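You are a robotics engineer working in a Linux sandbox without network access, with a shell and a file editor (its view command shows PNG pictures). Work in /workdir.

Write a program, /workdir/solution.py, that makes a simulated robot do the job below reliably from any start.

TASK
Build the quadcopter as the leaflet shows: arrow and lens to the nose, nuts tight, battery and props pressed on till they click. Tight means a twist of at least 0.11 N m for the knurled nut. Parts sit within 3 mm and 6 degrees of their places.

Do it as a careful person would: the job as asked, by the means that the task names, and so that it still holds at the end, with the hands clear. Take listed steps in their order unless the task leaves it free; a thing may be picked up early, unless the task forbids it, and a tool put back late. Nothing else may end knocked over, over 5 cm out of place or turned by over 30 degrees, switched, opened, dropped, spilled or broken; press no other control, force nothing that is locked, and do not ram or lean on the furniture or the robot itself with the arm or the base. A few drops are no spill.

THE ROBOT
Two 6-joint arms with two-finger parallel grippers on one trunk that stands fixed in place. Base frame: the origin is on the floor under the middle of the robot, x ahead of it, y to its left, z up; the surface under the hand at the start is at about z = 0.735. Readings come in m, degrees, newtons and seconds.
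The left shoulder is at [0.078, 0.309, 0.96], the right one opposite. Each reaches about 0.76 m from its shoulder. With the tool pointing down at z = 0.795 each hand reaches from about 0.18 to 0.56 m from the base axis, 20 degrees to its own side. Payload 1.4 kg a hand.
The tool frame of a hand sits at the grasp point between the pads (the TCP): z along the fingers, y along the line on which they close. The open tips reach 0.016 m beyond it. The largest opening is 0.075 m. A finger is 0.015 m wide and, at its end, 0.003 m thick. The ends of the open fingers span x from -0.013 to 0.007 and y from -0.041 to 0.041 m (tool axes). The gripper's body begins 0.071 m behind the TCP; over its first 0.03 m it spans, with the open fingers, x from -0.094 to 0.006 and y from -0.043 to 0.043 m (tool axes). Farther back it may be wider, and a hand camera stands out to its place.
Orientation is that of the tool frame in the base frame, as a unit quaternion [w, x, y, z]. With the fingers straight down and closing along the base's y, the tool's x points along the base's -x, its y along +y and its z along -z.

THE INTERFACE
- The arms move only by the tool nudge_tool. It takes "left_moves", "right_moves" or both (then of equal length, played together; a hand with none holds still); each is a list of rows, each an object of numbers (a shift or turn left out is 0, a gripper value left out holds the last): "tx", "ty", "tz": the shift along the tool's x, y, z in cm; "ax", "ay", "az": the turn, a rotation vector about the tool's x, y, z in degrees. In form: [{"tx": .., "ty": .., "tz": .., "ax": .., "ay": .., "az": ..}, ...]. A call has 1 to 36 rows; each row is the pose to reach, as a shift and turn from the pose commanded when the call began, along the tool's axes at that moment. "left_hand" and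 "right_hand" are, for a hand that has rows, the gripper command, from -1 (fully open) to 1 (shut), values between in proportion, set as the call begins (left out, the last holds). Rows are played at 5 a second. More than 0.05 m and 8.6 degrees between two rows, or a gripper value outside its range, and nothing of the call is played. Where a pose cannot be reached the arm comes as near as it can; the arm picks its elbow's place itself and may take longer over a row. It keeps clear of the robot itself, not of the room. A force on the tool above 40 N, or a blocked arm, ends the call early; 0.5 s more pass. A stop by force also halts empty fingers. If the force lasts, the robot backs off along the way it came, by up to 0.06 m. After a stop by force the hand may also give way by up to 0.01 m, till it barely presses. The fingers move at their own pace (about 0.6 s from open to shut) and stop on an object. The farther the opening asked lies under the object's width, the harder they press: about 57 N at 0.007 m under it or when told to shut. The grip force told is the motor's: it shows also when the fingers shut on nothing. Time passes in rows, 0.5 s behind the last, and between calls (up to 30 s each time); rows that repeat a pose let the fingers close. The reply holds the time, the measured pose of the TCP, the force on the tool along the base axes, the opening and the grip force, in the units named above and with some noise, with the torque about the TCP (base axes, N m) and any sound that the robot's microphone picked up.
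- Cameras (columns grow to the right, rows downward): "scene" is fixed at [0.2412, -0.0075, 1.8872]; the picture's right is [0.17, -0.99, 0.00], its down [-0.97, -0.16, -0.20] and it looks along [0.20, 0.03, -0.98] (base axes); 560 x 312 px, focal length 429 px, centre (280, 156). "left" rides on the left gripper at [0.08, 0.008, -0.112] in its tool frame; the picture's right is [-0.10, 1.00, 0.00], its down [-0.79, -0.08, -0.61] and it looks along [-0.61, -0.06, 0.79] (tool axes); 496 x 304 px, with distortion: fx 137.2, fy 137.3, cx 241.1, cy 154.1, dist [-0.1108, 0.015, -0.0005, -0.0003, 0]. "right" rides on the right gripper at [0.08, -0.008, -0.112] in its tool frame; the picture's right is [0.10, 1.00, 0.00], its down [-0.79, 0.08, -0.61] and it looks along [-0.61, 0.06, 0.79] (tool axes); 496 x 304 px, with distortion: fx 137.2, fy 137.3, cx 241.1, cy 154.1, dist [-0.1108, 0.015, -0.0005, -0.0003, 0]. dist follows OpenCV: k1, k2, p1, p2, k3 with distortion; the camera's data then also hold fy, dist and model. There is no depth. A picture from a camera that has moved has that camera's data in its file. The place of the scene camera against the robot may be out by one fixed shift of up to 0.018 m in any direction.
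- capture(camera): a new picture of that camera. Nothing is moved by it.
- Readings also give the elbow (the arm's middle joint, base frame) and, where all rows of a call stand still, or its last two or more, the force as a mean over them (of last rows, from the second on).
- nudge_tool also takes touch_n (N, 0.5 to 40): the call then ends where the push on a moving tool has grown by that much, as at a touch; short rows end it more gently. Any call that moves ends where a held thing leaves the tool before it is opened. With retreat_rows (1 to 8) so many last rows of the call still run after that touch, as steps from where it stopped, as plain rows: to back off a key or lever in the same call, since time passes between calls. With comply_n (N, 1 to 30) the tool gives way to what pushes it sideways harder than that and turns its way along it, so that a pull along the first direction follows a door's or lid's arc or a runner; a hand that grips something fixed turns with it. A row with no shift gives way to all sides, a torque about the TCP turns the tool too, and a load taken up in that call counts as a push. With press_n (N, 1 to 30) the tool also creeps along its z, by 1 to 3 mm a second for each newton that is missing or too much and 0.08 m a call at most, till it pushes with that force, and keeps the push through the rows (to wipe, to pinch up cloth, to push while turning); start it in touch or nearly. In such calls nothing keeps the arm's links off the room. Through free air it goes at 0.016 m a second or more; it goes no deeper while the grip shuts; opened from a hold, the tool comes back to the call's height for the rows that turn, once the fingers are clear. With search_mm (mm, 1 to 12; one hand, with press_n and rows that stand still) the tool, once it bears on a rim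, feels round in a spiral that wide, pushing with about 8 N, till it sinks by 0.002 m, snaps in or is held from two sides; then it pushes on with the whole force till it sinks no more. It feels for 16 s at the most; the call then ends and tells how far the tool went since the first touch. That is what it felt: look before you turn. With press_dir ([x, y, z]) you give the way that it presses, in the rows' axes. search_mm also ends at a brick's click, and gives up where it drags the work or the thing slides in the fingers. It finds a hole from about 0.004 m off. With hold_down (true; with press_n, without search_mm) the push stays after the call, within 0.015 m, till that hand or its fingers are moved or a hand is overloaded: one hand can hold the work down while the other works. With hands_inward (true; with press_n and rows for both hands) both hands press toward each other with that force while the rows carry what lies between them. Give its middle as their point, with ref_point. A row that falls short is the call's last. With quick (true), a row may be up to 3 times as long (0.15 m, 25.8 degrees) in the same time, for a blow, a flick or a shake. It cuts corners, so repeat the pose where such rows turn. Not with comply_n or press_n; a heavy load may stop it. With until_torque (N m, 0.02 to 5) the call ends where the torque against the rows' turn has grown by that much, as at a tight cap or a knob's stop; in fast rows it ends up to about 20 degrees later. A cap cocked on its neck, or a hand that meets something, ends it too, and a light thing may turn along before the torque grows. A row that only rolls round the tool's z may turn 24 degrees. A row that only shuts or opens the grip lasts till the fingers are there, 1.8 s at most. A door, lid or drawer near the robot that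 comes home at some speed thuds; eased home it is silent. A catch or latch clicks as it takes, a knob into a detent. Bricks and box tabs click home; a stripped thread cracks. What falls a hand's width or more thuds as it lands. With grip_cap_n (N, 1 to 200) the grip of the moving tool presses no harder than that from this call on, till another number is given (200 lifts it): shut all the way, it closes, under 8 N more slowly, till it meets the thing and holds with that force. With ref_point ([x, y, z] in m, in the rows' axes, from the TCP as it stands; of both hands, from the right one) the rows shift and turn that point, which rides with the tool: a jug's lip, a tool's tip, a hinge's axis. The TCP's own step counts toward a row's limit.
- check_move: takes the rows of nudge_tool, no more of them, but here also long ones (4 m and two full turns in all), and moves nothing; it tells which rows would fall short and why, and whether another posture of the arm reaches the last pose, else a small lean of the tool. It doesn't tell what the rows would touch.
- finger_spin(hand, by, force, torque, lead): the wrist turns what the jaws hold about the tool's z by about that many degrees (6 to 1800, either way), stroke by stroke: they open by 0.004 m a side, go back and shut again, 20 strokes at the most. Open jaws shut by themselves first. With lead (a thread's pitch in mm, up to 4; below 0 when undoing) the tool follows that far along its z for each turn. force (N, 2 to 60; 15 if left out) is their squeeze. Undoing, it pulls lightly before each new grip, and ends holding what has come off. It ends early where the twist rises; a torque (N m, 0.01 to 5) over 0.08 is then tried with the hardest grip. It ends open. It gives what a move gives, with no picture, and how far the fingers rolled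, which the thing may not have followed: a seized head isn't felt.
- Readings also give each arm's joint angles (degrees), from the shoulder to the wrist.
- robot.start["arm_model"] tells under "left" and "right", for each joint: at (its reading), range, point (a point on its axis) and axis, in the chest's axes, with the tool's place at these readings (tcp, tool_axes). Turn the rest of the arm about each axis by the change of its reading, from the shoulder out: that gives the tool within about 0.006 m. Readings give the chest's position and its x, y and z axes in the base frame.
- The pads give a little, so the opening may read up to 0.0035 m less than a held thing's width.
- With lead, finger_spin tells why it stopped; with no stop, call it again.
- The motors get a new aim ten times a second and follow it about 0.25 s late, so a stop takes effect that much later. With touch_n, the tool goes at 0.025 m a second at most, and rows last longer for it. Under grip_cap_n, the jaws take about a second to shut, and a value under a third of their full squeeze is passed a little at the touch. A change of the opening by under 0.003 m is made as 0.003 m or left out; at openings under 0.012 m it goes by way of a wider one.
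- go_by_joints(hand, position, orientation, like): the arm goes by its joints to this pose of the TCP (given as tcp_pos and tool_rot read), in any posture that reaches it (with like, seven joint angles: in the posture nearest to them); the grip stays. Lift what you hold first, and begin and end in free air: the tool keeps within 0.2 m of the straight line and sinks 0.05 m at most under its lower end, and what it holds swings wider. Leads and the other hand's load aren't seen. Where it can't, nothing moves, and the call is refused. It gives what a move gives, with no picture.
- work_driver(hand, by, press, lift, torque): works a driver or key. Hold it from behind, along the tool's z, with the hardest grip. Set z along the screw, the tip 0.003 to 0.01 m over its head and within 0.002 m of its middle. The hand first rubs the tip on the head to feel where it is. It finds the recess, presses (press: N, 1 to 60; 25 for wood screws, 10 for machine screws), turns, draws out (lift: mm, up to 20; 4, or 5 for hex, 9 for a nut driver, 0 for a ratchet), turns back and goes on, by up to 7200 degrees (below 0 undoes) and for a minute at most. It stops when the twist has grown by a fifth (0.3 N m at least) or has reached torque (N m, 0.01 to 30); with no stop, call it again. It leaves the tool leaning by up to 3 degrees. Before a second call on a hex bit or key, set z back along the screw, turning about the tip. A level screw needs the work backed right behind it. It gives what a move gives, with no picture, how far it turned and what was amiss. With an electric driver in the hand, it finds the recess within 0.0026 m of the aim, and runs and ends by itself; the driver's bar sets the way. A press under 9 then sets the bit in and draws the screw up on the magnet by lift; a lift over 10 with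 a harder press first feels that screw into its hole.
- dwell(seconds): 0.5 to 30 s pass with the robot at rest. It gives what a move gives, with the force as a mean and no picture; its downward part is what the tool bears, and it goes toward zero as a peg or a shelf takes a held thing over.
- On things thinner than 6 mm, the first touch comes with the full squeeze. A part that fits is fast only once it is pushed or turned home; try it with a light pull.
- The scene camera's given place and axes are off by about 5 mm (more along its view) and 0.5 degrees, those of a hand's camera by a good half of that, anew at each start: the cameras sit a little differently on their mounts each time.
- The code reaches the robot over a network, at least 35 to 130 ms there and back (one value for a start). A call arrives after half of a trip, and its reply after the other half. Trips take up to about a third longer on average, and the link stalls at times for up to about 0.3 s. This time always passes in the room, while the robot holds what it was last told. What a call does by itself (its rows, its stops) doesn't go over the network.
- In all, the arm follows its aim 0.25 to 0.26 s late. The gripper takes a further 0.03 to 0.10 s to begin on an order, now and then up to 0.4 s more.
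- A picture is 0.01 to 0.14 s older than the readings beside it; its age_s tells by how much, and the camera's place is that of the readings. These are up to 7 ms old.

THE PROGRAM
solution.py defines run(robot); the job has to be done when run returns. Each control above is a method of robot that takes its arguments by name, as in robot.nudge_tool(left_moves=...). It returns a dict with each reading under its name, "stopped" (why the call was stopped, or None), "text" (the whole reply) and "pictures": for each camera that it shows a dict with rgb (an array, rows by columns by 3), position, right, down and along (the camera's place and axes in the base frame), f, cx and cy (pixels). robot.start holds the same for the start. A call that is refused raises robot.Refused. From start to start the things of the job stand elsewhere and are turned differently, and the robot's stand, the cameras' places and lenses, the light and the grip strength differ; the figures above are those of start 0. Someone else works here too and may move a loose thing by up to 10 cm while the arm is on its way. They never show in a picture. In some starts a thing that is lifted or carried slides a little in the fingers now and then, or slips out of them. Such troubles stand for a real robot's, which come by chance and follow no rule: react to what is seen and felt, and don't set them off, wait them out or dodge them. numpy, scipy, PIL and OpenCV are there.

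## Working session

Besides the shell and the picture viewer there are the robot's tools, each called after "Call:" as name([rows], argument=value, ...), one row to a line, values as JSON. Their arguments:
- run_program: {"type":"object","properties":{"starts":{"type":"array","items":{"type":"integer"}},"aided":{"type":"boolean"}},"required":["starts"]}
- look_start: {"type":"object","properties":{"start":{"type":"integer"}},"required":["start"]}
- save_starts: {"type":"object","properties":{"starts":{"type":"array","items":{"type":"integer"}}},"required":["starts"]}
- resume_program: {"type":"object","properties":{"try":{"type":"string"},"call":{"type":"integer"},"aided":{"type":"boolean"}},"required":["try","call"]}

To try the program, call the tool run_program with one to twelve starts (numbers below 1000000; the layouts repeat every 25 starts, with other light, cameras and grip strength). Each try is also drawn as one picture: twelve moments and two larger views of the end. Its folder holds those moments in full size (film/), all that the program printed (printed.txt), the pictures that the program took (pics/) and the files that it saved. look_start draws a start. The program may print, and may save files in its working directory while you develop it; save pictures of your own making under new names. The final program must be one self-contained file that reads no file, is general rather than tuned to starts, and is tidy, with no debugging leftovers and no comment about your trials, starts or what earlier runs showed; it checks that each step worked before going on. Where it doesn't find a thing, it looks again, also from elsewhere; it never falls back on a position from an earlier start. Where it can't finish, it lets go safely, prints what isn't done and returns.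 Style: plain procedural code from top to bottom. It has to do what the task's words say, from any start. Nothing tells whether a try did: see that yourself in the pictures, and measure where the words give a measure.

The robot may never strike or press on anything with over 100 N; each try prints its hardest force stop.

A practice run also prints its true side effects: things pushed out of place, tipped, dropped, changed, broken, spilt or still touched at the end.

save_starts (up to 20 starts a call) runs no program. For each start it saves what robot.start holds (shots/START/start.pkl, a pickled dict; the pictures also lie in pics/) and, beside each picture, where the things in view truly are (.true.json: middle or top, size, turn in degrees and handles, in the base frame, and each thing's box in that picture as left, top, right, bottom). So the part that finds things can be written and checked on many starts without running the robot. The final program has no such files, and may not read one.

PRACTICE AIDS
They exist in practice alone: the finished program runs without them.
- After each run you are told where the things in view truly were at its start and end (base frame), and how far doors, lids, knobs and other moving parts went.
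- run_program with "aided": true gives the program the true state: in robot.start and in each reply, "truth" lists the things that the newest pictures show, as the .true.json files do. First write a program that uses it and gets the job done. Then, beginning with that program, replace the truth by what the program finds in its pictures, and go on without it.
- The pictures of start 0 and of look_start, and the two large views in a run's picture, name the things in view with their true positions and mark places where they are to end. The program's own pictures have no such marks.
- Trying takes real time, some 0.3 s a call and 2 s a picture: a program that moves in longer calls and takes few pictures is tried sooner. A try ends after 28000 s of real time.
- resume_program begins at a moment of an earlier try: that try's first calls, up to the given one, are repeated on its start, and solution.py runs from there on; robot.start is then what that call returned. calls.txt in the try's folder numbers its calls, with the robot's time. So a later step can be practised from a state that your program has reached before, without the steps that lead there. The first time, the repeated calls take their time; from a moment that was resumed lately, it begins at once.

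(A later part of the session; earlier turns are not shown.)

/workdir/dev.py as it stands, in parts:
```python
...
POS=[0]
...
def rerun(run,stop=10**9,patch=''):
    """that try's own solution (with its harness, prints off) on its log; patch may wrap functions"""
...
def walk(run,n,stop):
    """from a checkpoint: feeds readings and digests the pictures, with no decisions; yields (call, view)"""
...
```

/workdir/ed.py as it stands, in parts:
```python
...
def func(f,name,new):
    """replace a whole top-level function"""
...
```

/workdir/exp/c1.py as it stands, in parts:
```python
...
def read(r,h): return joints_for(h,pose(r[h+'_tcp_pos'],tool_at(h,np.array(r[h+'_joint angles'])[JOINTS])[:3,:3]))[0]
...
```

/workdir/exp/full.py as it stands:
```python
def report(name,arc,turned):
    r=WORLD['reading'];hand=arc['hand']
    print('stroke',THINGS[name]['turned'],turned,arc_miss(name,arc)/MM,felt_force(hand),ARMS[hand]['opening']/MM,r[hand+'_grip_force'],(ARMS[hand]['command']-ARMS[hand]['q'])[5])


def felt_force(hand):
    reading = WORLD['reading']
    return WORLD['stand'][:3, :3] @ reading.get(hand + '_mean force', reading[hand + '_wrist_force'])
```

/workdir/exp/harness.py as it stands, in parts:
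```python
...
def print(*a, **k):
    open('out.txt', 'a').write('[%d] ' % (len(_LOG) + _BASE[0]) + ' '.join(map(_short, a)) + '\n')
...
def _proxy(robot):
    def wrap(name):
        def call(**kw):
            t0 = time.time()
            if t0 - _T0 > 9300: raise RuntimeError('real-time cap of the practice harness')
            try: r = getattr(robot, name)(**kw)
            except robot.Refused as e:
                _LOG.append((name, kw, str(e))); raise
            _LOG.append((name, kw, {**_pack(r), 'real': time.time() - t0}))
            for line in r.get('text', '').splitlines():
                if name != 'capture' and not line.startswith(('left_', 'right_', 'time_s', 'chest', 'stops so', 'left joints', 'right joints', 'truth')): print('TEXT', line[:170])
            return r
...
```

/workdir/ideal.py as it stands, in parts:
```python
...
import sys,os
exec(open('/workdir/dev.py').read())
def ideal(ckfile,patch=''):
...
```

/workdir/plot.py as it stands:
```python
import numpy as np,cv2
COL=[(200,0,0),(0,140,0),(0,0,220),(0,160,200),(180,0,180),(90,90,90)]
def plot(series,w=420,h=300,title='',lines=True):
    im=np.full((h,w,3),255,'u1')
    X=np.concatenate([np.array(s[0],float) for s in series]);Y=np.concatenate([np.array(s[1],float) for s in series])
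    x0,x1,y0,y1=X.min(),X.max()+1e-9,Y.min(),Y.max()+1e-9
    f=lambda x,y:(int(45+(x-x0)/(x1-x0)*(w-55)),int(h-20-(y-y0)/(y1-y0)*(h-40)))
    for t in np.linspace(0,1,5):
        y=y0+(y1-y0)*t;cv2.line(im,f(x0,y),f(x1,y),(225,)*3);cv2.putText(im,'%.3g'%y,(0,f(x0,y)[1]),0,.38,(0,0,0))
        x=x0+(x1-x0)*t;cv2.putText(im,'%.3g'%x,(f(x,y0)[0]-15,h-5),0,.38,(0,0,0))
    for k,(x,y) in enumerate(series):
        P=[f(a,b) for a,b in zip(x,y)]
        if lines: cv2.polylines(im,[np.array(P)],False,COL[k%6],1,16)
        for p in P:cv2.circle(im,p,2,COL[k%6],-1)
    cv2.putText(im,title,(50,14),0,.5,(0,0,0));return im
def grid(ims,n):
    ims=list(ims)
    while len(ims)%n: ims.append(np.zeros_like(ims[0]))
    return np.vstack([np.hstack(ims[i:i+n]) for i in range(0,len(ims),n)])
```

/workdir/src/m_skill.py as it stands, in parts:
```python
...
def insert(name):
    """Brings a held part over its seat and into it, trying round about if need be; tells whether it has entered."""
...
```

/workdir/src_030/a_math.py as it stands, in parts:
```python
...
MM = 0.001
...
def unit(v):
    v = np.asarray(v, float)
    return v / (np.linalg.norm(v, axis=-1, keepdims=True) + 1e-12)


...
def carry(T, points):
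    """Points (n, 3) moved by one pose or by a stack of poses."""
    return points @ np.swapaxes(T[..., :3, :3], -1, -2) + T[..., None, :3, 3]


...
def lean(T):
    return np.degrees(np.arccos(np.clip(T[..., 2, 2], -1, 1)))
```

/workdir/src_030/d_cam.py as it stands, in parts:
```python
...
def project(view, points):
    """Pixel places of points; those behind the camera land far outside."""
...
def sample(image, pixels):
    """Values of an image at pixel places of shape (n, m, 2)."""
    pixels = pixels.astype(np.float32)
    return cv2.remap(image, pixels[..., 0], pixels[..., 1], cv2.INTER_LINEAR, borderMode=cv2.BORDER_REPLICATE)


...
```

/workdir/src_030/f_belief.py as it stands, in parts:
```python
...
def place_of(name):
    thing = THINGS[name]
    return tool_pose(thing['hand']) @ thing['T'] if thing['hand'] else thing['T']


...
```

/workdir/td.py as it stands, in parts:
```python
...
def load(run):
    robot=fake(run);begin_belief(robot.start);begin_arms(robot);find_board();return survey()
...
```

Call:
run_program(starts=[211,165,169,171,203], aided=true)

```text
start 211: the program ran to its end; ended at 526 s after 159 calls; force stops 0; side effects: qd pack is still touched; picture: runs/031_start211/film.png
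truly, at the start (base frame, m): motor arm middle [0.305, 0.305, 0.762], turned 90.0 degrees; motor arm middle [0.367, 0.305, 0.762], turned 90.0 degrees; motor arm middle [0.457, 0.282, 0.762], turned -130.0 degrees; motor arm middle [0.548, 0.393, 0.762], turned -20.0 degrees; arm clamp plate middle [0.335, 0.18, 0.757], turned -90.0 degrees; motor driver board middle [0.349, 0.059, 0.751], turned 28.0 degrees; autopilot board middle [0.515, 0.18, 0.757], turned -90.0 degrees; nose camera middle [0.538, 0.24, 0.758], turned -6.0 degrees; top deck middle [0.542, -0.23, 0.766], turned -90.0 degrees; knurled nut middle [0.354, -0.15, 0.753], turned 104.0 degrees; knurled nut middle [0.267, 0.03, 0.753], turned -158.0 degrees; knurled nut middle [0.48, 0.1, 0.753], turned -169.0 degrees; knurled nut middle [0.266, -0.105, 0.753], turned -19.0 degrees; clip-in battery middle [0.505, -0.353, 0.761], turned 31.0 degrees; orange push-on prop middle [0.3, -0.375, 0.757], turned -90.0 degrees; green push-on prop middle [0.393, -0.253, 0.754], turned -22.0 degrees
truly, at the end (base frame, m): motor arm middle [0.305, 0.305, 0.762], turned 90.0 degrees; motor arm middle [0.367, 0.305, 0.762], turned 90.0 degrees; motor arm middle [0.457, 0.282, 0.762], turned -131.0 degrees; motor arm middle [0.548, 0.393, 0.762], turned -20.0 degrees; arm clamp plate middle [0.335, 0.18, 0.757], turned -90.0 degrees; motor driver board middle [0.349, 0.059, 0.751], turned 28.0 degrees; autopilot board middle [0.515, 0.18, 0.757], turned -90.0 degrees; nose camera middle [0.538, 0.24, 0.758], turned -6.0 degrees; top deck middle [0.542, -0.23, 0.766], turned -90.0 degrees; knurled nut middle [0.354, -0.15, 0.753], turned 104.0 degrees; knurled nut middle [0.296, 0.121, 0.753], turned -175.0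 degrees; knurled nut middle [0.48, 0.1, 0.753], turned -169.0 degrees; knurled nut middle [0.266, -0.105, 0.753], turned -19.0 degrees; clip-in battery middle [0.319, -0.368, 0.979], turned 76.0 degrees; orange push-on prop middle [0.3, -0.375, 0.757], turned -90.0 degrees; green push-on prop middle [0.393, -0.253, 0.754], turned -23.0 degrees

start 165: the program ran to its end; ended at 335 s after 139 calls; force stops 0; side effects: qd pack is still touched; picture: runs/031_start165/film.png
truly, at the start (base frame, m): motor arm middle [0.309, 0.389, 0.762], turned -85.0 degrees; motor arm middle [0.427, 0.32, 0.762], turned -85.0 degrees; motor arm middle [0.413, 0.474, 0.746], turned -175.0 degrees; motor arm middle [0.664, 0.381, 0.762], turned 172.0 degrees; arm clamp plate middle [0.385, 0.18, 0.757], turned -90.0 degrees; motor driver board middle [0.373, 0.05, 0.751], turned -66.0 degrees; autopilot board middle [0.545, 0.151, 0.754], turned 7.0 degrees; nose camera middle [0.59, 0.07, 0.758], turned -62.0 degrees; top deck middle [0.546, -0.234, 0.766], turned -170.0 degrees; knurled nut middle [0.344, -0.044, 0.753], turned -129.0 degrees; knurled nut middle [0.481, -0.079, 0.753], turned -4.0 degrees; knurled nut middle [0.527, -0.108, 0.753], turned -38.0 degrees; clip-in battery middle [0.565, -0.455, 0.761], turned 133.0 degrees; orange push-on prop middle [0.325, -0.363, 0.754], turned 95.0 degrees; green push-on prop middle [0.411, -0.349, 0.754], turned -80.0 degrees; orange push-on prop middle [0.488, -0.375, 0.757], turned -90.0 degrees
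truly, at the end (base frame, m): motor arm middle [0.309, 0.389, 0.762], turned -85.0 degrees; motor arm middle [0.427, 0.32, 0.762], turned -85.0 degrees; motor arm middle [0.413, 0.474, 0.746], turned -175.0 degrees; motor arm middle [0.664, 0.381, 0.762], turned 172.0 degrees; arm clamp plate middle [0.385, 0.18, 0.757], turned -90.0 degrees; motor driver board middle [0.373, 0.05, 0.751], turned -66.0 degrees; autopilot board middle [0.545, 0.151, 0.754], turned 7.0 degrees; nose camera middle [0.59, 0.07, 0.758], turned -62.0 degrees; top deck middle [0.546, -0.234, 0.766], turned -170.0 degrees; knurled nut middle [0.344, -0.044, 0.753], turned -129.0 degrees; knurled nut middle [0.481, -0.079, 0.753], turned -4.0 degrees; knurled nut middle [0.475, -0.202, 0.753], turned 47.0 degrees; knurled nut middle [0.527, -0.108, 0.753], turned -38.0 degrees; clip-in battery middle [0.321, -0.364, 0.979], turned 79.0 degrees; orange push-on prop middle [0.325, -0.362, 0.754], turned 95.0 degrees; green push-on prop middle [0.411, -0.349, 0.754], turned -80.0 degrees

start 169: the program ran to its end; ended at 273 s after 104 calls; force stops 0; side effects: qd pack is still touched; picture: runs/031_start169/film.png
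truly, at the start (base frame, m): motor arm middle [0.488, 0.39, 0.762], turned -22.0 degrees; motor arm middle [0.417, 0.255, 0.762], turned 90.0 degrees; motor arm middle [0.495, 0.27, 0.762], turned 91.0 degrees; motor arm middle [0.541, 0.255, 0.762], turned 90.0 degrees; arm clamp plate middle [0.385, 0.13, 0.757], turned -90.0 degrees; motor driver board middle [0.424, -0.166, 0.751], turned -104.0 degrees; autopilot board middle [0.565, 0.13, 0.757], turned -90.0 degrees; nose camera middle [0.56, 0.027, 0.758], turned 59.0 degrees; top deck middle [0.592, -0.28, 0.766], turned -90.0 degrees; knurled nut middle [0.3, -0.175, 0.743], turned -89.0 degrees; knurled nut middle [0.341, -0.136, 0.753], turned -45.0 degrees; clip-in battery middle [0.568, -0.352, 0.761], turned -90.0 degrees; orange push-on prop middle [0.315, -0.506, 0.754], turned -89.0 degrees; green push-on prop middle [0.506, -0.248, 0.754], turned 90.0 degrees; orange push-on prop middle [0.408, -0.224, 0.754], turned -1.0 degrees; green push-on prop middle [0.447, -0.437, 0.754], turned -95.0 degrees
truly, at the end (base frame, m): motor arm middle [0.488, 0.39, 0.762], turned -22.0 degrees; motor arm middle [0.417, 0.255, 0.762], turned 90.0 degrees; motor arm middle [0.495, 0.27, 0.762], turned 91.0 degrees; motor arm middle [0.541, 0.255, 0.762], turned 90.0 degrees; arm clamp plate middle [0.385, 0.13, 0.757], turned -90.0 degrees; motor driver board middle [0.424, -0.166, 0.751], turned -104.0 degrees; autopilot board middle [0.565, 0.13, 0.757], turned -90.0 degrees; nose camera middle [0.56, 0.027, 0.758], turned 59.0 degrees; top deck middle [0.592, -0.28, 0.766], turned -90.0 degrees; knurled nut middle [0.396, -0.063, 0.753], turned -45.0 degrees; knurled nut middle [0.454, -0.28,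 0.753], turned 3.0 degrees; knurled nut middle [0.3, -0.175, 0.743], turned -89.0 degrees; knurled nut middle [0.341, -0.136, 0.753], turned -45.0 degrees; clip-in battery middle [0.319, -0.372, 0.979], turned -100.0 degrees; orange push-on prop middle [0.315, -0.506, 0.754], turned -89.0 degrees; green push-on prop middle [0.506, -0.248, 0.754], turned 90.0 degrees

start 171: the program ran to its end; ended at 327 s after 111 calls; force stops 0; side effects: none; picture: runs/031_start171/film.png
truly, at the start (base frame, m): motor arm middle [0.43, 0.278, 0.762], turned 78.0 degrees; motor arm middle [0.517, 0.255, 0.762], turned 90.0 degrees; motor arm middle [0.579, 0.255, 0.762], turned 90.0 degrees; motor arm middle [0.752, 0.325, 0.762], turned -28.0 degrees; arm clamp plate middle [0.485, 0.13, 0.757], turned -90.0 degrees; motor driver board middle [0.43, -0.019, 0.751], turned 167.0 degrees; autopilot board middle [0.688, 0.155, 0.754], turned -2.0 degrees; nose camera middle [0.693, 0.239, 0.758], turned -69.0 degrees; top deck middle [0.65, -0.179, 0.766], turned -101.0 degrees; clip-in battery middle [0.689, -0.378, 0.761], turned 137.0 degrees; orange push-on prop middle [0.45, -0.425, 0.757], turned -90.0 degrees; green push-on prop middle [0.542, -0.425, 0.757], turned -90.0 degrees; orange push-on prop middle [0.588, -0.425, 0.757], turned -90.0 degrees; green push-on prop middle [0.527, -0.291, 0.754], turned -141.0 degrees; carbon arm middle [0.349, 0.634, 0.952], turned 3.0 degrees; drone prop middle [0.213, 0.668, 0.953], turned 8.0 degrees
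truly, at the end (base frame, m): motor arm middle [0.43, 0.278, 0.762], turned 78.0 degrees; motor arm middle [0.517, 0.255, 0.762], turned 90.0 degrees; motor arm middle [0.579, 0.255, 0.762], turned 90.0 degrees; motor arm middle [0.752, 0.325, 0.762], turned -27.0 degrees; arm clamp plate middle [0.485, 0.13, 0.757], turned -90.0 degrees; motor driver board middle [0.43, -0.019, 0.751], turned 167.0 degrees; autopilot board middle [0.688, 0.155, 0.754], turned -2.0 degrees; nose camera middle [0.693, 0.239, 0.758], turned -69.0 degrees; top deck middle [0.65, -0.179, 0.766], turned -101.0 degrees; knurled nut middle [0.527, -0.255, 0.753], turned -98.0 degrees; knurled nut middle [0.458, -0.095, 0.753], turned 77.0 degrees; knurled nut middle [0.55, 0.048, 0.753], turned 19.0 degrees; knurled nut middle [0.501, -0.187, 0.753], turned -24.0 degrees; clip-in battery middle [0.452, -0.131, 0.763], turned 159.0 degrees; orange push-on prop middle [0.45, -0.425, 0.757], turned -90.0 degrees; green push-on prop middle [0.542, -0.425, 0.757], turned -90.0 degrees

start 203: the program ran to its end; ended at 433 s after 150 calls; force stops 0; side effects: none; picture: runs/031_start203/film.png
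truly, at the start (base frame, m): motor arm middle [0.373, 0.47, 0.762], turned -96.0 degrees; motor arm middle [0.458, 0.55, 0.762], turned -82.0 degrees; motor arm middle [0.529, 0.405, 0.762], turned 90.0 degrees; motor arm middle [0.622, 0.536, 0.761], turned 169.0 degrees; arm clamp plate middle [0.435, 0.28, 0.757], turned -90.0 degrees; motor driver board middle [0.485, 0.19, 0.753], turned 149.0 degrees; autopilot board middle [0.605, 0.289, 0.756], turned 118.0 degrees; nose camera middle [0.591, 0.459, 0.758], turned 74.0 degrees; top deck middle [0.593, -0.105, 0.766], turned 168.0 degrees; knurled nut middle [0.449, -0.368, 0.753], turned -106.0 degrees; knurled nut middle [0.446, 0.108, 0.753], turned -73.0 degrees; knurled nut middle [0.439, -0.093, 0.753], turned -116.0 degrees; knurled nut middle [0.56, -0.017, 0.753], turned -123.0 degrees; clip-in battery middle [0.613, -0.238, 0.761], turned 152.0 degrees; orange push-on prop middle [0.4, -0.275, 0.757], turned -90.0 degrees; green push-on prop middle [0.497, -0.297, 0.754], turned 83.0 degrees
truly, at the end (base frame, m): motor arm middle [0.373, 0.47, 0.762], turned -95.0 degrees; motor arm middle [0.458, 0.55, 0.762], turned -82.0 degrees; motor arm middle [0.529, 0.405, 0.762], turned 90.0 degrees; motor arm middle [0.622, 0.536, 0.761], turned 169.0 degrees; arm clamp plate middle [0.435, 0.28, 0.757], turned -90.0 degrees; motor driver board middle [0.485, 0.19, 0.753], turned 149.0 degrees; autopilot board middle [0.605, 0.289, 0.756], turned 118.0 degrees; nose camera middle [0.591, 0.459, 0.758], turned 74.0 degrees; top deck middle [0.593, -0.105, 0.766], turned 168.0 degrees; knurled nut middle [0.449, -0.368, 0.753], turned -106.0 degrees; knurled nut middle [0.446, 0.108, 0.753],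 turned -72.0 degrees; knurled nut middle [0.439, -0.093, 0.753], turned -115.0 degrees; knurled nut middle [0.56, -0.017, 0.753], turned -123.0 degrees; clip-in battery middle [0.408, -0.179, 0.763], turned -8.0 degrees; orange push-on prop middle [0.401, -0.275, 0.757], turned -90.0 degrees; green push-on prop middle [0.497, -0.296, 0.754], turned 83.0 degrees
```

```bash
cd /workdir; for r in 211 171 203; do echo "=== $r"; grep -v -E "^\[[0-9]+\] (real|MARK|missing)" runs/031_start$r/out.txt | sed -n '/TRUTH before/,$p' | sed -E "s/\[?\(\{'name': 'clip-in battery', 'centre'://; s/'size': \[[^]]*\], //; s/'foot_top_z'.*\}//" | cut -c1-135 | head -62; done
```

```text
=== 211
[49] TRUTH before  [0.505, -0.353, 0.761], 'yaw': 31.0, 'tilt': 0, ) believed (30 -333 14.0) top (-0.00 0.00 1.00)
[49] TOPPLE -90 right 2 76
[51] there? 92 0.98 0.82 ((0.82 1.2 (1.1 1.8)))
[51]   label 0.10 0.44 0.86
[51]   label 90 0.84 0.34
[54] down (1.2 -0.61 -1.4 0.11 -0.02 -0.10) (-0.60 0.11 0.19) (-16.4 35 120 -11.2 59 -37)
[58] lifted (56 0.95 0.39) 71 (1.6 0.21)
[63] TRUTH toppled  [0.31, -0.003, 0.763], 'yaw': -23.0, 'tilt': 90, ) believed (-166 17.5 16.7) top (0.76 -0.65 -0.01)
[69] PLAN battery right (0.00 0.00) 1 1.7 32 15.0 15.0
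[73] there? 75 0.39 0.68 ((0.78 90 (22 90)))
[73] PLAN battery right False 2 10.9 72 28 48
[75] there? 69 0.69 0.77 ((0.77 90 (28 180)))
[75]   label 0.30 1.00 0.77
[75] PLAN battery right (0.00 0.00) 1 1.7 32 15.0 15.0
[77] there? 75 0.35 0.70 ((0.76 90 (22 90)))
[77] PLAN battery right False 2 10.9 72 27 48
[79] there? 69 0.54 0.80 ((0.71 0.31 (22 88)))
[79]   label 2.3 1.00 0.75
[79] PLAN battery right (0.00 0.00) 1 1.7 32 15.0 15.0
[81] there? 75 0.33 0.69 ((0.77 89 (21 89)))
[81] PLAN battery right False 2 10.9 72 29 46
[83] there? 69 0.73 0.80 ((0.71 1.3 (22 90)))
[83]   label 1.6 1.00 0.75
[83] PLAN battery right (0.00 0.00) 1 1.7 32 15.0 15.0
[85] there? 75 0.38 0.71 ((0.77 89 (22 89)))
[91] PLAN battery right (0.00 0.00) 1 1.7 32 15.0 15.0
[95] there? 76 0.35 0.69 ((0.78 90 (20 90)))
[95] PLAN battery right False 2503 28 72 1.0 0.00
[97] there? 73 0.87 0.79 ((0.79 89 (28 180)))
[97]   label 2.5 0.91 0.34
[100] down (-0.97 0.66 -0.66 0.17 0.03 0.32) (0.19 -0.20 0.50) (45 40 98 38 88 61)
[104] battery has slid in the fingers
[104] lifted (91 0.77 19.8) 72 (6.6 35)
[104] PLAN battery right False 2 3.7 72 1.6 38
[109] there? 66 0.66 0.79 ((0.88 87 (19.5 87)))
[109] PLAN battery right False 2 10.8 72 36 50
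[111] there? 70 1.00 0.53 ((0.55 90 (28 176)))
[111]   label 4.2 0.99 0.82
[111] PLAN battery left (0.00 0.00) 1 2.1 32 20.0 20.0
[115] there? 73 0.39 0.74 ((0.81 89 (22 89)))
[115] PLAN battery right False 2 10.9 72 34 41
[119] there? 69 0.61 0.72 ((0.65 0.04 (22 90)))
[119]   label 0.33 1.00 0.77
[119] PLAN battery left (0.00 0.00) 1 2.0 32 20 20.0
[123] there? 73 0.51 0.70 ((0.82 89 (19.7 89)))
[123] PLAN battery right False 2 10.9 72 34 41
[127] there? 68 0.65 0.74 ((0.75 90 (1.1 2.1)))
[127]   label 0.70 1.00 0.77
[127] PLAN battery left (0.00 0.00) 1 2.0 32 20 20.0
[131] there? 73 0.45 0.74 ((0.83 89 (21 89)))
[131] PLAN battery right False 2 11.0 72 36 41
[135] there? 79 0.73 0.86 ((0.86 0.35 (20 91)))
[135]   label 91 0.72 0.84
[135]   label 1.3 0.60 0.37
[138] down (0.15 0.16 -0.61 0.22 -0.12 0.04) (0.21 0.70 -0.10) (33 31 118 24 52 -80)
[142] lifted (45 0.94 0.22) 72 (0.76 0.39)
[147] there? 70 0.91 0.42 ((0.41 0.46 (0.13 180)))
[147]   label 0.01 1.00 1.0
[147] PLAN battery right (0.00 0.00) 1 1.7 32 15.0 15.0
[149] there? 75 0.50 0.80 ((0.79 1.3 (0.83 179)))
[149]   label 0.03 0.80 0.85
[152] down (-0.96 0.43 -0.89 -0.07 0.21 0.09) (0.77 -1.0 0.42) (-3.5 26 121 15.5 87 -6.2)
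=== 171
[49] TRUTH before  [0.689, -0.378, 0.761], 'yaw': 137.0, 'tilt': 0, ) believed (64 -309 14.0) top (-0.00 0.00 1.00)
[49] TOPPLE -90 right 2 76
[51] there? 92 0.74 0.74 ((0.74 0.75 (0.17 0.81)))
[51]   label 0.09 0.42 0.83
[51]   label 90 0.85 0.46
[54] down (0.81 0.49 2.2 0.07 0.14 0.01) (-0.40 -0.11 0.20) (0.87 69 56 13.8 125 29)
[55] down (-0.78 0.32 -1.2 0.15 0.44 0.08) (2.1 0.84 -0.08) (0.91 69 55 14.1 125 29)
[59] lifted (55 0.93 0.68) 71 (1.7 0.49)
[64] TRUTH toppled  [0.452, -0.131, 0.763], 'yaw': 159.0, 'tilt': 90, ) believed (-173 -61 16.7) top (0.21 -0.98 0.01)
[68] PLAN battery right False 2 12.7 72 34 55
[70] there? 68 0.73 0.70 ((0.70 90 (0.20 1.6)))
[70]   label 1.7 1.00 0.78
[70] PLAN battery right (0.00 0.00) 1 3.6 32 40 40
[72] there? 76 0.44 0.68 ((0.79 90 (22 90)))
[72] PLAN battery right False 2 12.7 72 35 55
[74] there? 68 0.84 0.74 ((0.74 90 (28 180)))
[74]   label 0.42 1.00 0.77
[74] PLAN battery right (0.00 0.00) 1 3.6 32 40 40
[76] there? 77 0.41 0.69 ((0.80 90 (21 90)))
[76] PLAN battery right False 2 12.7 72 35 55
[78] there? 68 0.75 0.76 ((0.68 0.25 (22 90)))
[78]   label 0.68 1.00 0.77
[78] PLAN battery right (0.00 0.00) 1 3.6 32 40 40
[80] there? 77 0.42 0.68 ((0.80 90 (22 90)))
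[80] PLAN battery right False 2 12.7 72 35 55
[82] there? 69 0.77 0.73 ((0.73 90 (28 180)))
[82]   label 0.68 1.00 0.78
[82] PLAN battery right (0.00 0.00) 1 3.6 32 40 40
[84] there? 78 0.40 0.67 ((0.80 90 (21 90)))
[84] PLAN battery right False 2 12.9 72 30 60
[86] there? 69 1.00 0.74 ((0.74 90 (0.40 0.64)))
[86]   label 0.62 1.00 0.78
[86] PLAN battery right (0.00 0.00) 1 3.6 32 40 40
[88] there? 79 0.32 0.69 ((0.80 90 (21 90)))
[88] PLAN battery right False 2 12.9 72 29 60
[90] there? 69 1.00 0.74 ((0.74 90 (28 179)))
[90]   label 1.2 1.00 0.78
[90] PLAN battery right (0.00 0.00) 1 3.6 32 40 40
[92] there? 74 0.56 0.68 ((0.79 90 (22 90)))
[92] PLAN battery right False 2 13.0 72 27 62
[94] there? 69 1.00 0.82 ((0.82 90 (28 179)))
[94]   label 0.85 1.00 0.74
[94] PLAN battery right (0.00 0.00) 1 3.6 32 40 40
[96] there? 75 0.44 0.67 ((0.80 90 (21 90)))
[96] PLAN battery right False 2 13.0 72 27 62
[98] there? 69 1.00 0.83 ((0.84 90 (0.30 0.84)))
[98]   label 0.88 1.00 0.74
[98] PLAN battery right (0.00 0.00) 1 3.6 32 40 40
[100] there? 75 0.41 0.67 ((0.80 90 (21 90)))
[100] PLAN battery right False 2 12.7 72 34 55
[102] there? 69 0.95 0.73 ((0.73 90 (28 179)))
[102]   label 0.87 1.00 0.77
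[102] PLAN battery right (0.00 0.00) 1 3.6 32 40 40
[104] there? 73 0.46 0.67 ((0.80 89 (21 89)))
[104] PLAN battery right False 2 12.9 72 29 60
[106] there? 68 1.00 0.77 ((0.78 90 (0.58 1.6)))
[106]   label 1.7 1.00 0.77
[106] PLAN battery right (0.00 0.00) 1 3.6 32 40 40
[108] there? 75 0.43 0.67 ((0.79 90 (21 90)))
[108] FIT False
[108] TRUTH end  [0.452, -0.131, 0.763], 'yaw': 159.0, 'tilt': 90, ) believed (-174 -61 16.2) top (0.20 -0.98 0.01)
[111] Not done: arm 1, arm 2, arm 3, arm 4, clamp, driver, camera, autopilot, deck, nut 1, nut 2, nut 3, nut 4, battery, green prop 1, 
=== 203
[49] TRUTH before  [0.613, -0.238, 0.761], 'yaw': 152.0, 'tilt': 0, ) believed (38 -318 14.0) top (-0.00 -0.00 1.00)
[49] TOPPLE -90 right 2 90
[51] there? 89 0.77 0.78 ((0.78 0.64 (0.45 1.5)))
[51]   label 0.05 0.46 0.83
[51]   label 90 0.82 0.48
[54] down (-1.5 1.8 -1.9 0.04 0.34 0.26) (0.40 -0.10 -0.19) (11.7 53 85 4.7 115 31)
[55] down (0.22 0.39 -1.8 0.04 0.34 0.16) (-0.40 -0.40 0.10) (11.9 53 86 4.5 115 31)
[56] down (-3.1 -1.0 -6.1 -0.20 0.65 -0.09) (0.52 0.59 -0.79) (11.9 52 85 5.0 115 31)
[61] lifted (54 0.87 0.95) 72 (1.5 0.82)
[67] TRUTH toppled  [0.402, 0.102, 0.763], 'yaw': 162.0, 'tilt': 90, ) believed (-173 22 16.8) top (-0.92 0.38 0.01)
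[73] PLAN battery left (0.00 0.00) 1 2.6 32 30 30
[75] there? 77 0.32 0.66 ((0.80 90 (23 90)))
[75] PLAN battery left False 2 12.2 72 10.5 54
[77] there? 73 0.89 0.79 ((0.73 1.1 (23 92)))
[77]   label 0.61 0.95 0.65
[80] down (-0.59 -0.15 -1.4 -0.01 0.40 -0.24) (-1.5 1.3 -0.62) (30 60 64 66 90 -0.79)
[84] lifted (84 0.68 0.30) 72 (1.7 0.66)
[89] there? 94 0.81 0.65 ((0.64 0.97 (1.1 1.6)))
[89]   label 0.08 0.39 0.88
[89]   label 90 0.86 0.38
[89] PLAN battery left (0.00 0.00) 1 2.5 32 30 30
[91] there? 77 0.47 0.75 ((0.80 0.65 (3.3 1.8)))
[97] PLAN battery left (0.00 0.00) 1 2.5 32 30 30
[101] there? 76 0.57 0.80 ((0.80 0.36 (0.41 1.9)))
[101]   label 0.05 0.66 0.45
[101] PLAN battery right False 3 21 72 50 40
[105] there? 79 0.88 0.71 ((0.70 0.68 (28 179)))
[105]   label 1.0 0.41 0.38
[105]   label 89 0.86 0.31
[108] down (-0.33 0.16 -0.66 -0.03 0.27 -0.22) (-0.61 -0.89 -0.21) (23 44 101 24 39 -75)
[112] lifted (36 0.69 1.3) 72 (1.6 0.69)
[117] there? 70 1.00 0.25 ((0.26 89 (28 179)))
[117]   label 1.6 0.99 0.92
[117] PLAN battery right False 2 3.7 32 5.0 5.0
[119] there? 72 0.36 0.71 ((0.80 90 (20 90)))
[119] PLAN battery right False 2 11.6 72 36 55
[121] there? 69 0.91 0.21 ((0.21 90 (27 180)))
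[121]   label 0.15 1.00 0.95
[121] PLAN battery right False 2 3.7 32 5.0 5.0
[123] there? 72 0.45 0.68 ((0.78 90 (21 90)))
[123] PLAN battery right False 2 11.6 72 35 55
[125] there? 69 0.96 0.20 ((0.21 90 (0.45 1.5)))
[125]   label 0.96 1.00 0.95
[125] PLAN battery right False 2 3.7 32 5.0 5.0
[127] there? 72 0.46 0.69 ((0.79 90 (21 90)))
[127] PLAN battery right False 2 11.6 72 40 50
[129] there? 69 1.00 0.29 ((0.29 89 (0.77 0.41)))
[129]   label 0.97 0.99 0.92
[129] PLAN battery right False 2 3.7 32 5.0 5.0
[131] there? 72 0.49 0.70 ((0.80 90 (22 90)))
[131] PLAN battery right False 2 11.6 72 30 60
[133] there? 69 0.79 0.40 ((0.41 90 (0.83 1.2)))
[133]   label 0.95 1.00 0.91
[133] PLAN battery right False 2 3.7 32 5.0 5.0
[135] there? 72 0.50 0.68 ((0.81 90 (22 90)))
[135] PLAN battery right False 2 11.6 72 40 50
[137] there? 69 1.00 0.28 ((0.29 89 (0.68 0.81)))
[137]   label 1.4 0.99 0.91
[137] PLAN battery right False 2 3.7 32 5.0 5.0
[139] there? 72 0.47 0.70 ((0.79 90 (21 90)))
[139] PLAN battery right False 2 11.6 72 40 50
[141] there? 69 1.00 0.28 ((0.28 89 (0.91 1.3)))
```

```bash
cd /workdir && cat > /tmp/lab2.py <<'E'
import re,sys
exec(open('/workdir/dev.py').read())
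dbg=lambda *a:None
PATCH='''
OUT=[]
def patch_of(view,T):
    top=carry(T,np.insert(np.mgrid[-34:35,-14:15].T,2,28,-1)*MM)
    return float(unit(view['T'][:3,3]-top.mean((0,1)))@T[:3,2]),sample(view['image'],project(view,top))
'''
exec(PATCH)
part=int(sys.argv[1]);data=[]
for run in ['031_start211','031_start165','031_start169','031_start171','031_start203'][part::2]:
    g=rerun(run,patch=PATCH+'''
_ls=label_shows
def label_shows(view,T):
    f,p=patch_of(view,T)
    if f>.3: OUT.append((POS[0],f,p))
    return _ls(view,T)
''')
    data+=[(run[9:]+':%d'%c,f,p) for c,f,p in g['OUT']]
for d in sorted(glob.glob('/workdir/runs/02[5-9]_*'))[part::2]:
    run=d.split('/')[-1];m=re.search(r'\[(\d+)\] MARK battery',open(d+'/out.txt').read())
    if not m: continue
    n=int(m.group(1))
    for c,view in walk(run,n,n+7):
        if view['fits'].get('battery',(0,0))[1]>.3: data.append(('U'+run[9:],*patch_of(view,place_of('battery'))))
        break
pickle.dump(data,open(f'/tmp/lab{part}.pkl','wb'))
E
export OMP_NUM_THREADS=1 OPENBLAS_NUM_THREADS=1; (timeout 500 python3 /tmp/lab2.py 0 > /tmp/l0.txt 2>&1 & timeout 500 python3 /tmp/lab2.py 1 > /tmp/l1.txt 2>&1; wait); tail -n3 /tmp/l0.txt /tmp/l1.txt; python3 - <<'E'
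import pickle,numpy as np,cv2
D=pickle.load(open('/tmp/lab0.pkl','rb'))+pickle.load(open('/tmp/lab1.pkl','rb'))
D.sort(key=lambda d:d[0][0]=='U')
ims=[]
for n,f,p in D:
    im=cv2.resize((255*np.clip(p*.7,0,1)**.6).astype('u1')[:,:,::-1],None,fx=2,fy=2,interpolation=cv2.INTER_CUBIC)
    im=np.vstack([np.zeros((13,im.shape[1],3),'u1'),im]);cv2.putText(im,'%s %.1f'%(n,f),(2,10),0,.38,(0,255,255),1);ims.append(np.hstack([im,im[:,:2]*0]))
while len(ims)%10: ims.append(ims[0]*0)
cv2.imwrite('v/a.png',np.vstack([np.hstack(ims[i:i+10]) for i in range(0,len(ims),10)]));print(len(D))
E
```

```text
==> /tmp/l0.txt <==

==> /tmp/l1.txt <==
108
```

View /workdir/v/a.png

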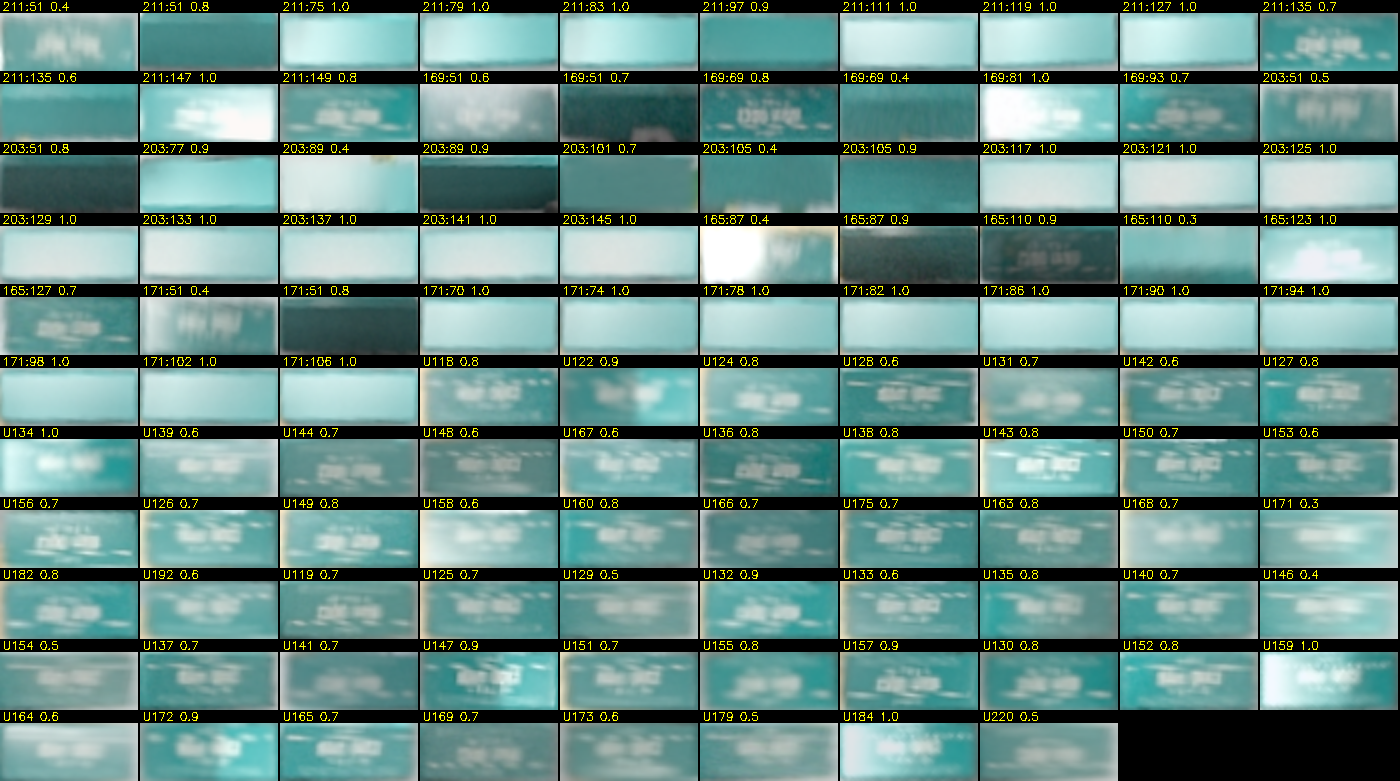

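```bash
cd /workdir && python3 - <<'E'
import pickle,numpy as np,cv2
D=pickle.load(open('/tmp/lab0.pkl','rb'))+pickle.load(open('/tmp/lab1.pkl','rb'))
D.sort(key=lambda d:d[0][0]=='U')
printed={0,9,11,12,13,15,17,18,19,35,37,39,40,41}
rows=[]
for i,(n,f,p) in enumerate(D):
    q=p[14-6:14+7,34-26:34+27];r=q[...,0]/(q[...,1]+.01)
    prof=np.percentile(r,75,axis=0)
    a,m,b=prof[:7].mean(),prof[13:40].mean(),prof[-7:].mean()
    rows.append((i in printed or n[0]=='U',m,m-(a+b)/2,m-max(a,b),n,f))
for cls in (True,False):
    print('printed' if cls else 'bare')
    R=[r for r in rows if r[0]==cls]
    print(' by level',' '.join('%.2f'%r[1] for r in sorted(R,key=lambda r:r[1]))[:400])
    print(' by bump',' '.join('%.2f(%s %.2f)'%(r[2],r[4],r[1]) for r in sorted(R,key=lambda r:r[2]*(1 if cls else -1))[:14]))
E
```

```text
printed
 by level 0.78 0.78 0.79 0.79 0.79 0.79 0.79 0.79 0.79 0.79 0.79 0.80 0.80 0.80 0.80 0.80 0.80 0.80 0.80 0.80 0.80 0.80 0.81 0.81 0.81 0.81 0.81 0.81 0.81 0.81 0.81 0.81 0.81 0.81 0.82 0.82 0.82 0.82 0.82 0.82 0.82 0.82 0.83 0.83 0.83 0.83 0.83 0.83 0.83 0.83 0.83 0.83 0.84 0.84 0.84 0.85 0.86 0.86 0.86 0.86 0.86 0.87 0.88 0.88 0.90 0.91 0.91 0.93 0.96
 by bump 0.13(169:51 0.90) 0.15(U164 0.88) 0.16(165:87 0.91) 0.17(171:51 0.80) 0.17(211:147 0.93) 0.19(169:81 0.91) 0.21(U158 0.85) 0.22(U139 0.87) 0.23(165:123 0.96) 0.24(U168 0.84) 0.25(U171 0.86) 0.27(U169 0.82) 0.28(U154 0.88) 0.28(U220 0.86)
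bare
 by level 0.29 0.30 0.32 0.33 0.35 0.35 0.35 0.36 0.44 0.45 0.46 0.55 0.56 0.60 0.64 0.64 0.66 0.70 0.70 0.72 0.72 0.72 0.72 0.73 0.73 0.73 0.75 0.76 0.76 0.79 0.80 0.81 0.89 0.90 0.90 0.90 0.91 0.92 0.92
 by bump 0.09(203:89 0.81) 0.09(203:125 0.92) 0.08(203:145 0.92) 0.08(203:129 0.89) 0.08(203:121 0.91) 0.08(203:117 0.90) 0.08(203:141 0.90) 0.07(203:137 0.90) 0.04(171:94 0.72) 0.04(203:77 0.60) 0.04(171:90 0.76) 0.04(165:110 0.56) 0.04(211:111 0.79) 0.04(171:106 0.75)
```

```bash
cd /workdir && python3 - <<'E'
exec(open('/workdir/ed.py').read())
func('k_spot.py','label_shows','''
def label_shows(view, T):
    """Whether the view shows the top of a battery at T to be printed (1) or bare (-1); 0 if it is hidden or glares."""
    top = carry(T, np.insert(np.mgrid[-26:27, -6:7].T, 2, 28, -1) * MM)
    if unit(view['T'][:3, 3] - top.mean((0, 1))) @ T[:3, 2] < 0.3:
        return 0
    red, green, _ = sample(view['image'], project(view, top)).T
    paleness = np.percentile(red / (green + 0.01), 75, axis=1)
    middle, ends = paleness[13:40].mean(), np.r_[paleness[:7], paleness[-7:]].mean()
    dbg('  label', lean(T), middle, middle - ends)
    return -1 if middle < 0.7 else int(middle > ends + 0.12)
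''')
E
for r in 165 169; do echo "=== $r"; grep -v -E "^\[[0-9]+\] (real|MARK|missing|down|  label)" runs/031_start$r/out.txt | sed -n '/TOPPLE/,$p' | sed -E "s/\[?\(\{'name': 'clip-in battery', 'centre'://; s/'size': \[[^]]*\], //; s/'foot_top_z'.*\}//" | cut -c1-110 | head -32; done; sed -i 's/_T0 > 9300/_T0 > 1100/' exp/harness.py; ./mk.sh "exp/full.py exp/topple.py"; sed -i 's/_T0 > 1100/_T0 > 9300/' exp/harness.py
```

```text
=== 165
[85] TOPPLE -90 right 2 90
[87] there? 94 0.63 0.52 ((0.52 1.0 (0.27 2.1)))
[96] lifted (50 0.92 1.3) 71 (2.1 0.45)
[102] TRUTH toppled  [0.396, -0.04, 0.763], 'yaw': 162.0, 'tilt': 90, ) believed (-129 -19.6 17.0) top (-0.94 
[106] PLAN battery left False 2 11.2 72 55 35
[110] there? 93 0.93 0.55 ((0.55 90 (27 180)))
[118] lifted (51 0.62 0.14) 72 (2.7 0.83)
[123] there? 67 0.80 0.51 ((0.50 0.07 (0.29 0.12)))
[123] PLAN battery right (0.00 0.00) 1 2.1 32 25 25
[127] there? 76 0.75 0.80 ((0.80 0.68 (0.46 0.67)))
[136] lifted (78 0.87 1.2) 32 (1.9 0.53)
[136] WOULD FASTEN 32
[136] TRUTH held  [0.371, -0.02, 0.792], 'yaw': 58.0, 'tilt': 1, ) believed (-154 -0.30 45) top (0.01 0.01 1.0
[136] FIT True
[136] TRUTH end  [0.371, -0.02, 0.792], 'yaw': 58.0, 'tilt': 1, ) believed (-154 -0.30 45) top (0.01 0.01 1.00
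[139] Not done: arm 1, arm 2, arm 3, arm 4, clamp, driver, camera, autopilot, deck, nut 1, nut 2, nut 3, nut 4
=== 169
[49] TOPPLE -90 right 2 76
[51] there? 80 0.75 0.56 ((0.56 0.43 (0.20 0.71)))
[58] lifted (89 0.81 1.9) 71 (1.5 0.37)
[63] TRUTH toppled  [0.356, -0.03, 0.763], 'yaw': -28.0, 'tilt': 90, ) believed (-169 40 16.9) top (0.48 -0.88
[67] PLAN battery right False 2 11.1 72 49 40
[69] there? 71 0.88 0.71 ((0.74 1.7 (19.3 88)))
[76] lifted (27 0.85 4.6) 71 (1.2 0.89)
[81] there? 72 0.92 0.35 ((0.35 0.64 (0.28 0.68)))
[81] PLAN battery right (0.00 0.00) 1 2.0 32 25 25
[83] there? 79 0.49 0.83 ((0.83 0.15 (0.69 0.66)))
[89] PLAN battery right (0.00 0.00) 1 2.0 32 25 25
[93] there? 79 0.53 0.84 ((0.85 0.34 (0.19 0.33)))
[101] lifted (75 0.65 1.0) 31 (0.81 0.98)
[101] WOULD FASTEN 31
[101] TRUTH held  [0.375, 0.046, 0.792], 'yaw': -27.0, 'tilt': 1, ) believed (-150 115 45) top (0.02 0.01 1.00
[101] FIT True
[101] TRUTH end  [0.375, 0.046, 0.792], 'yaw': -27.0, 'tilt': 1, ) believed (-150 115 45) top (0.02 0.01 1.00)
[104] Not done: arm 1, arm 2, arm 3, arm 4, clamp, driver, camera, autopilot, deck, nut 1, nut 2, nut 3, nut 4
```

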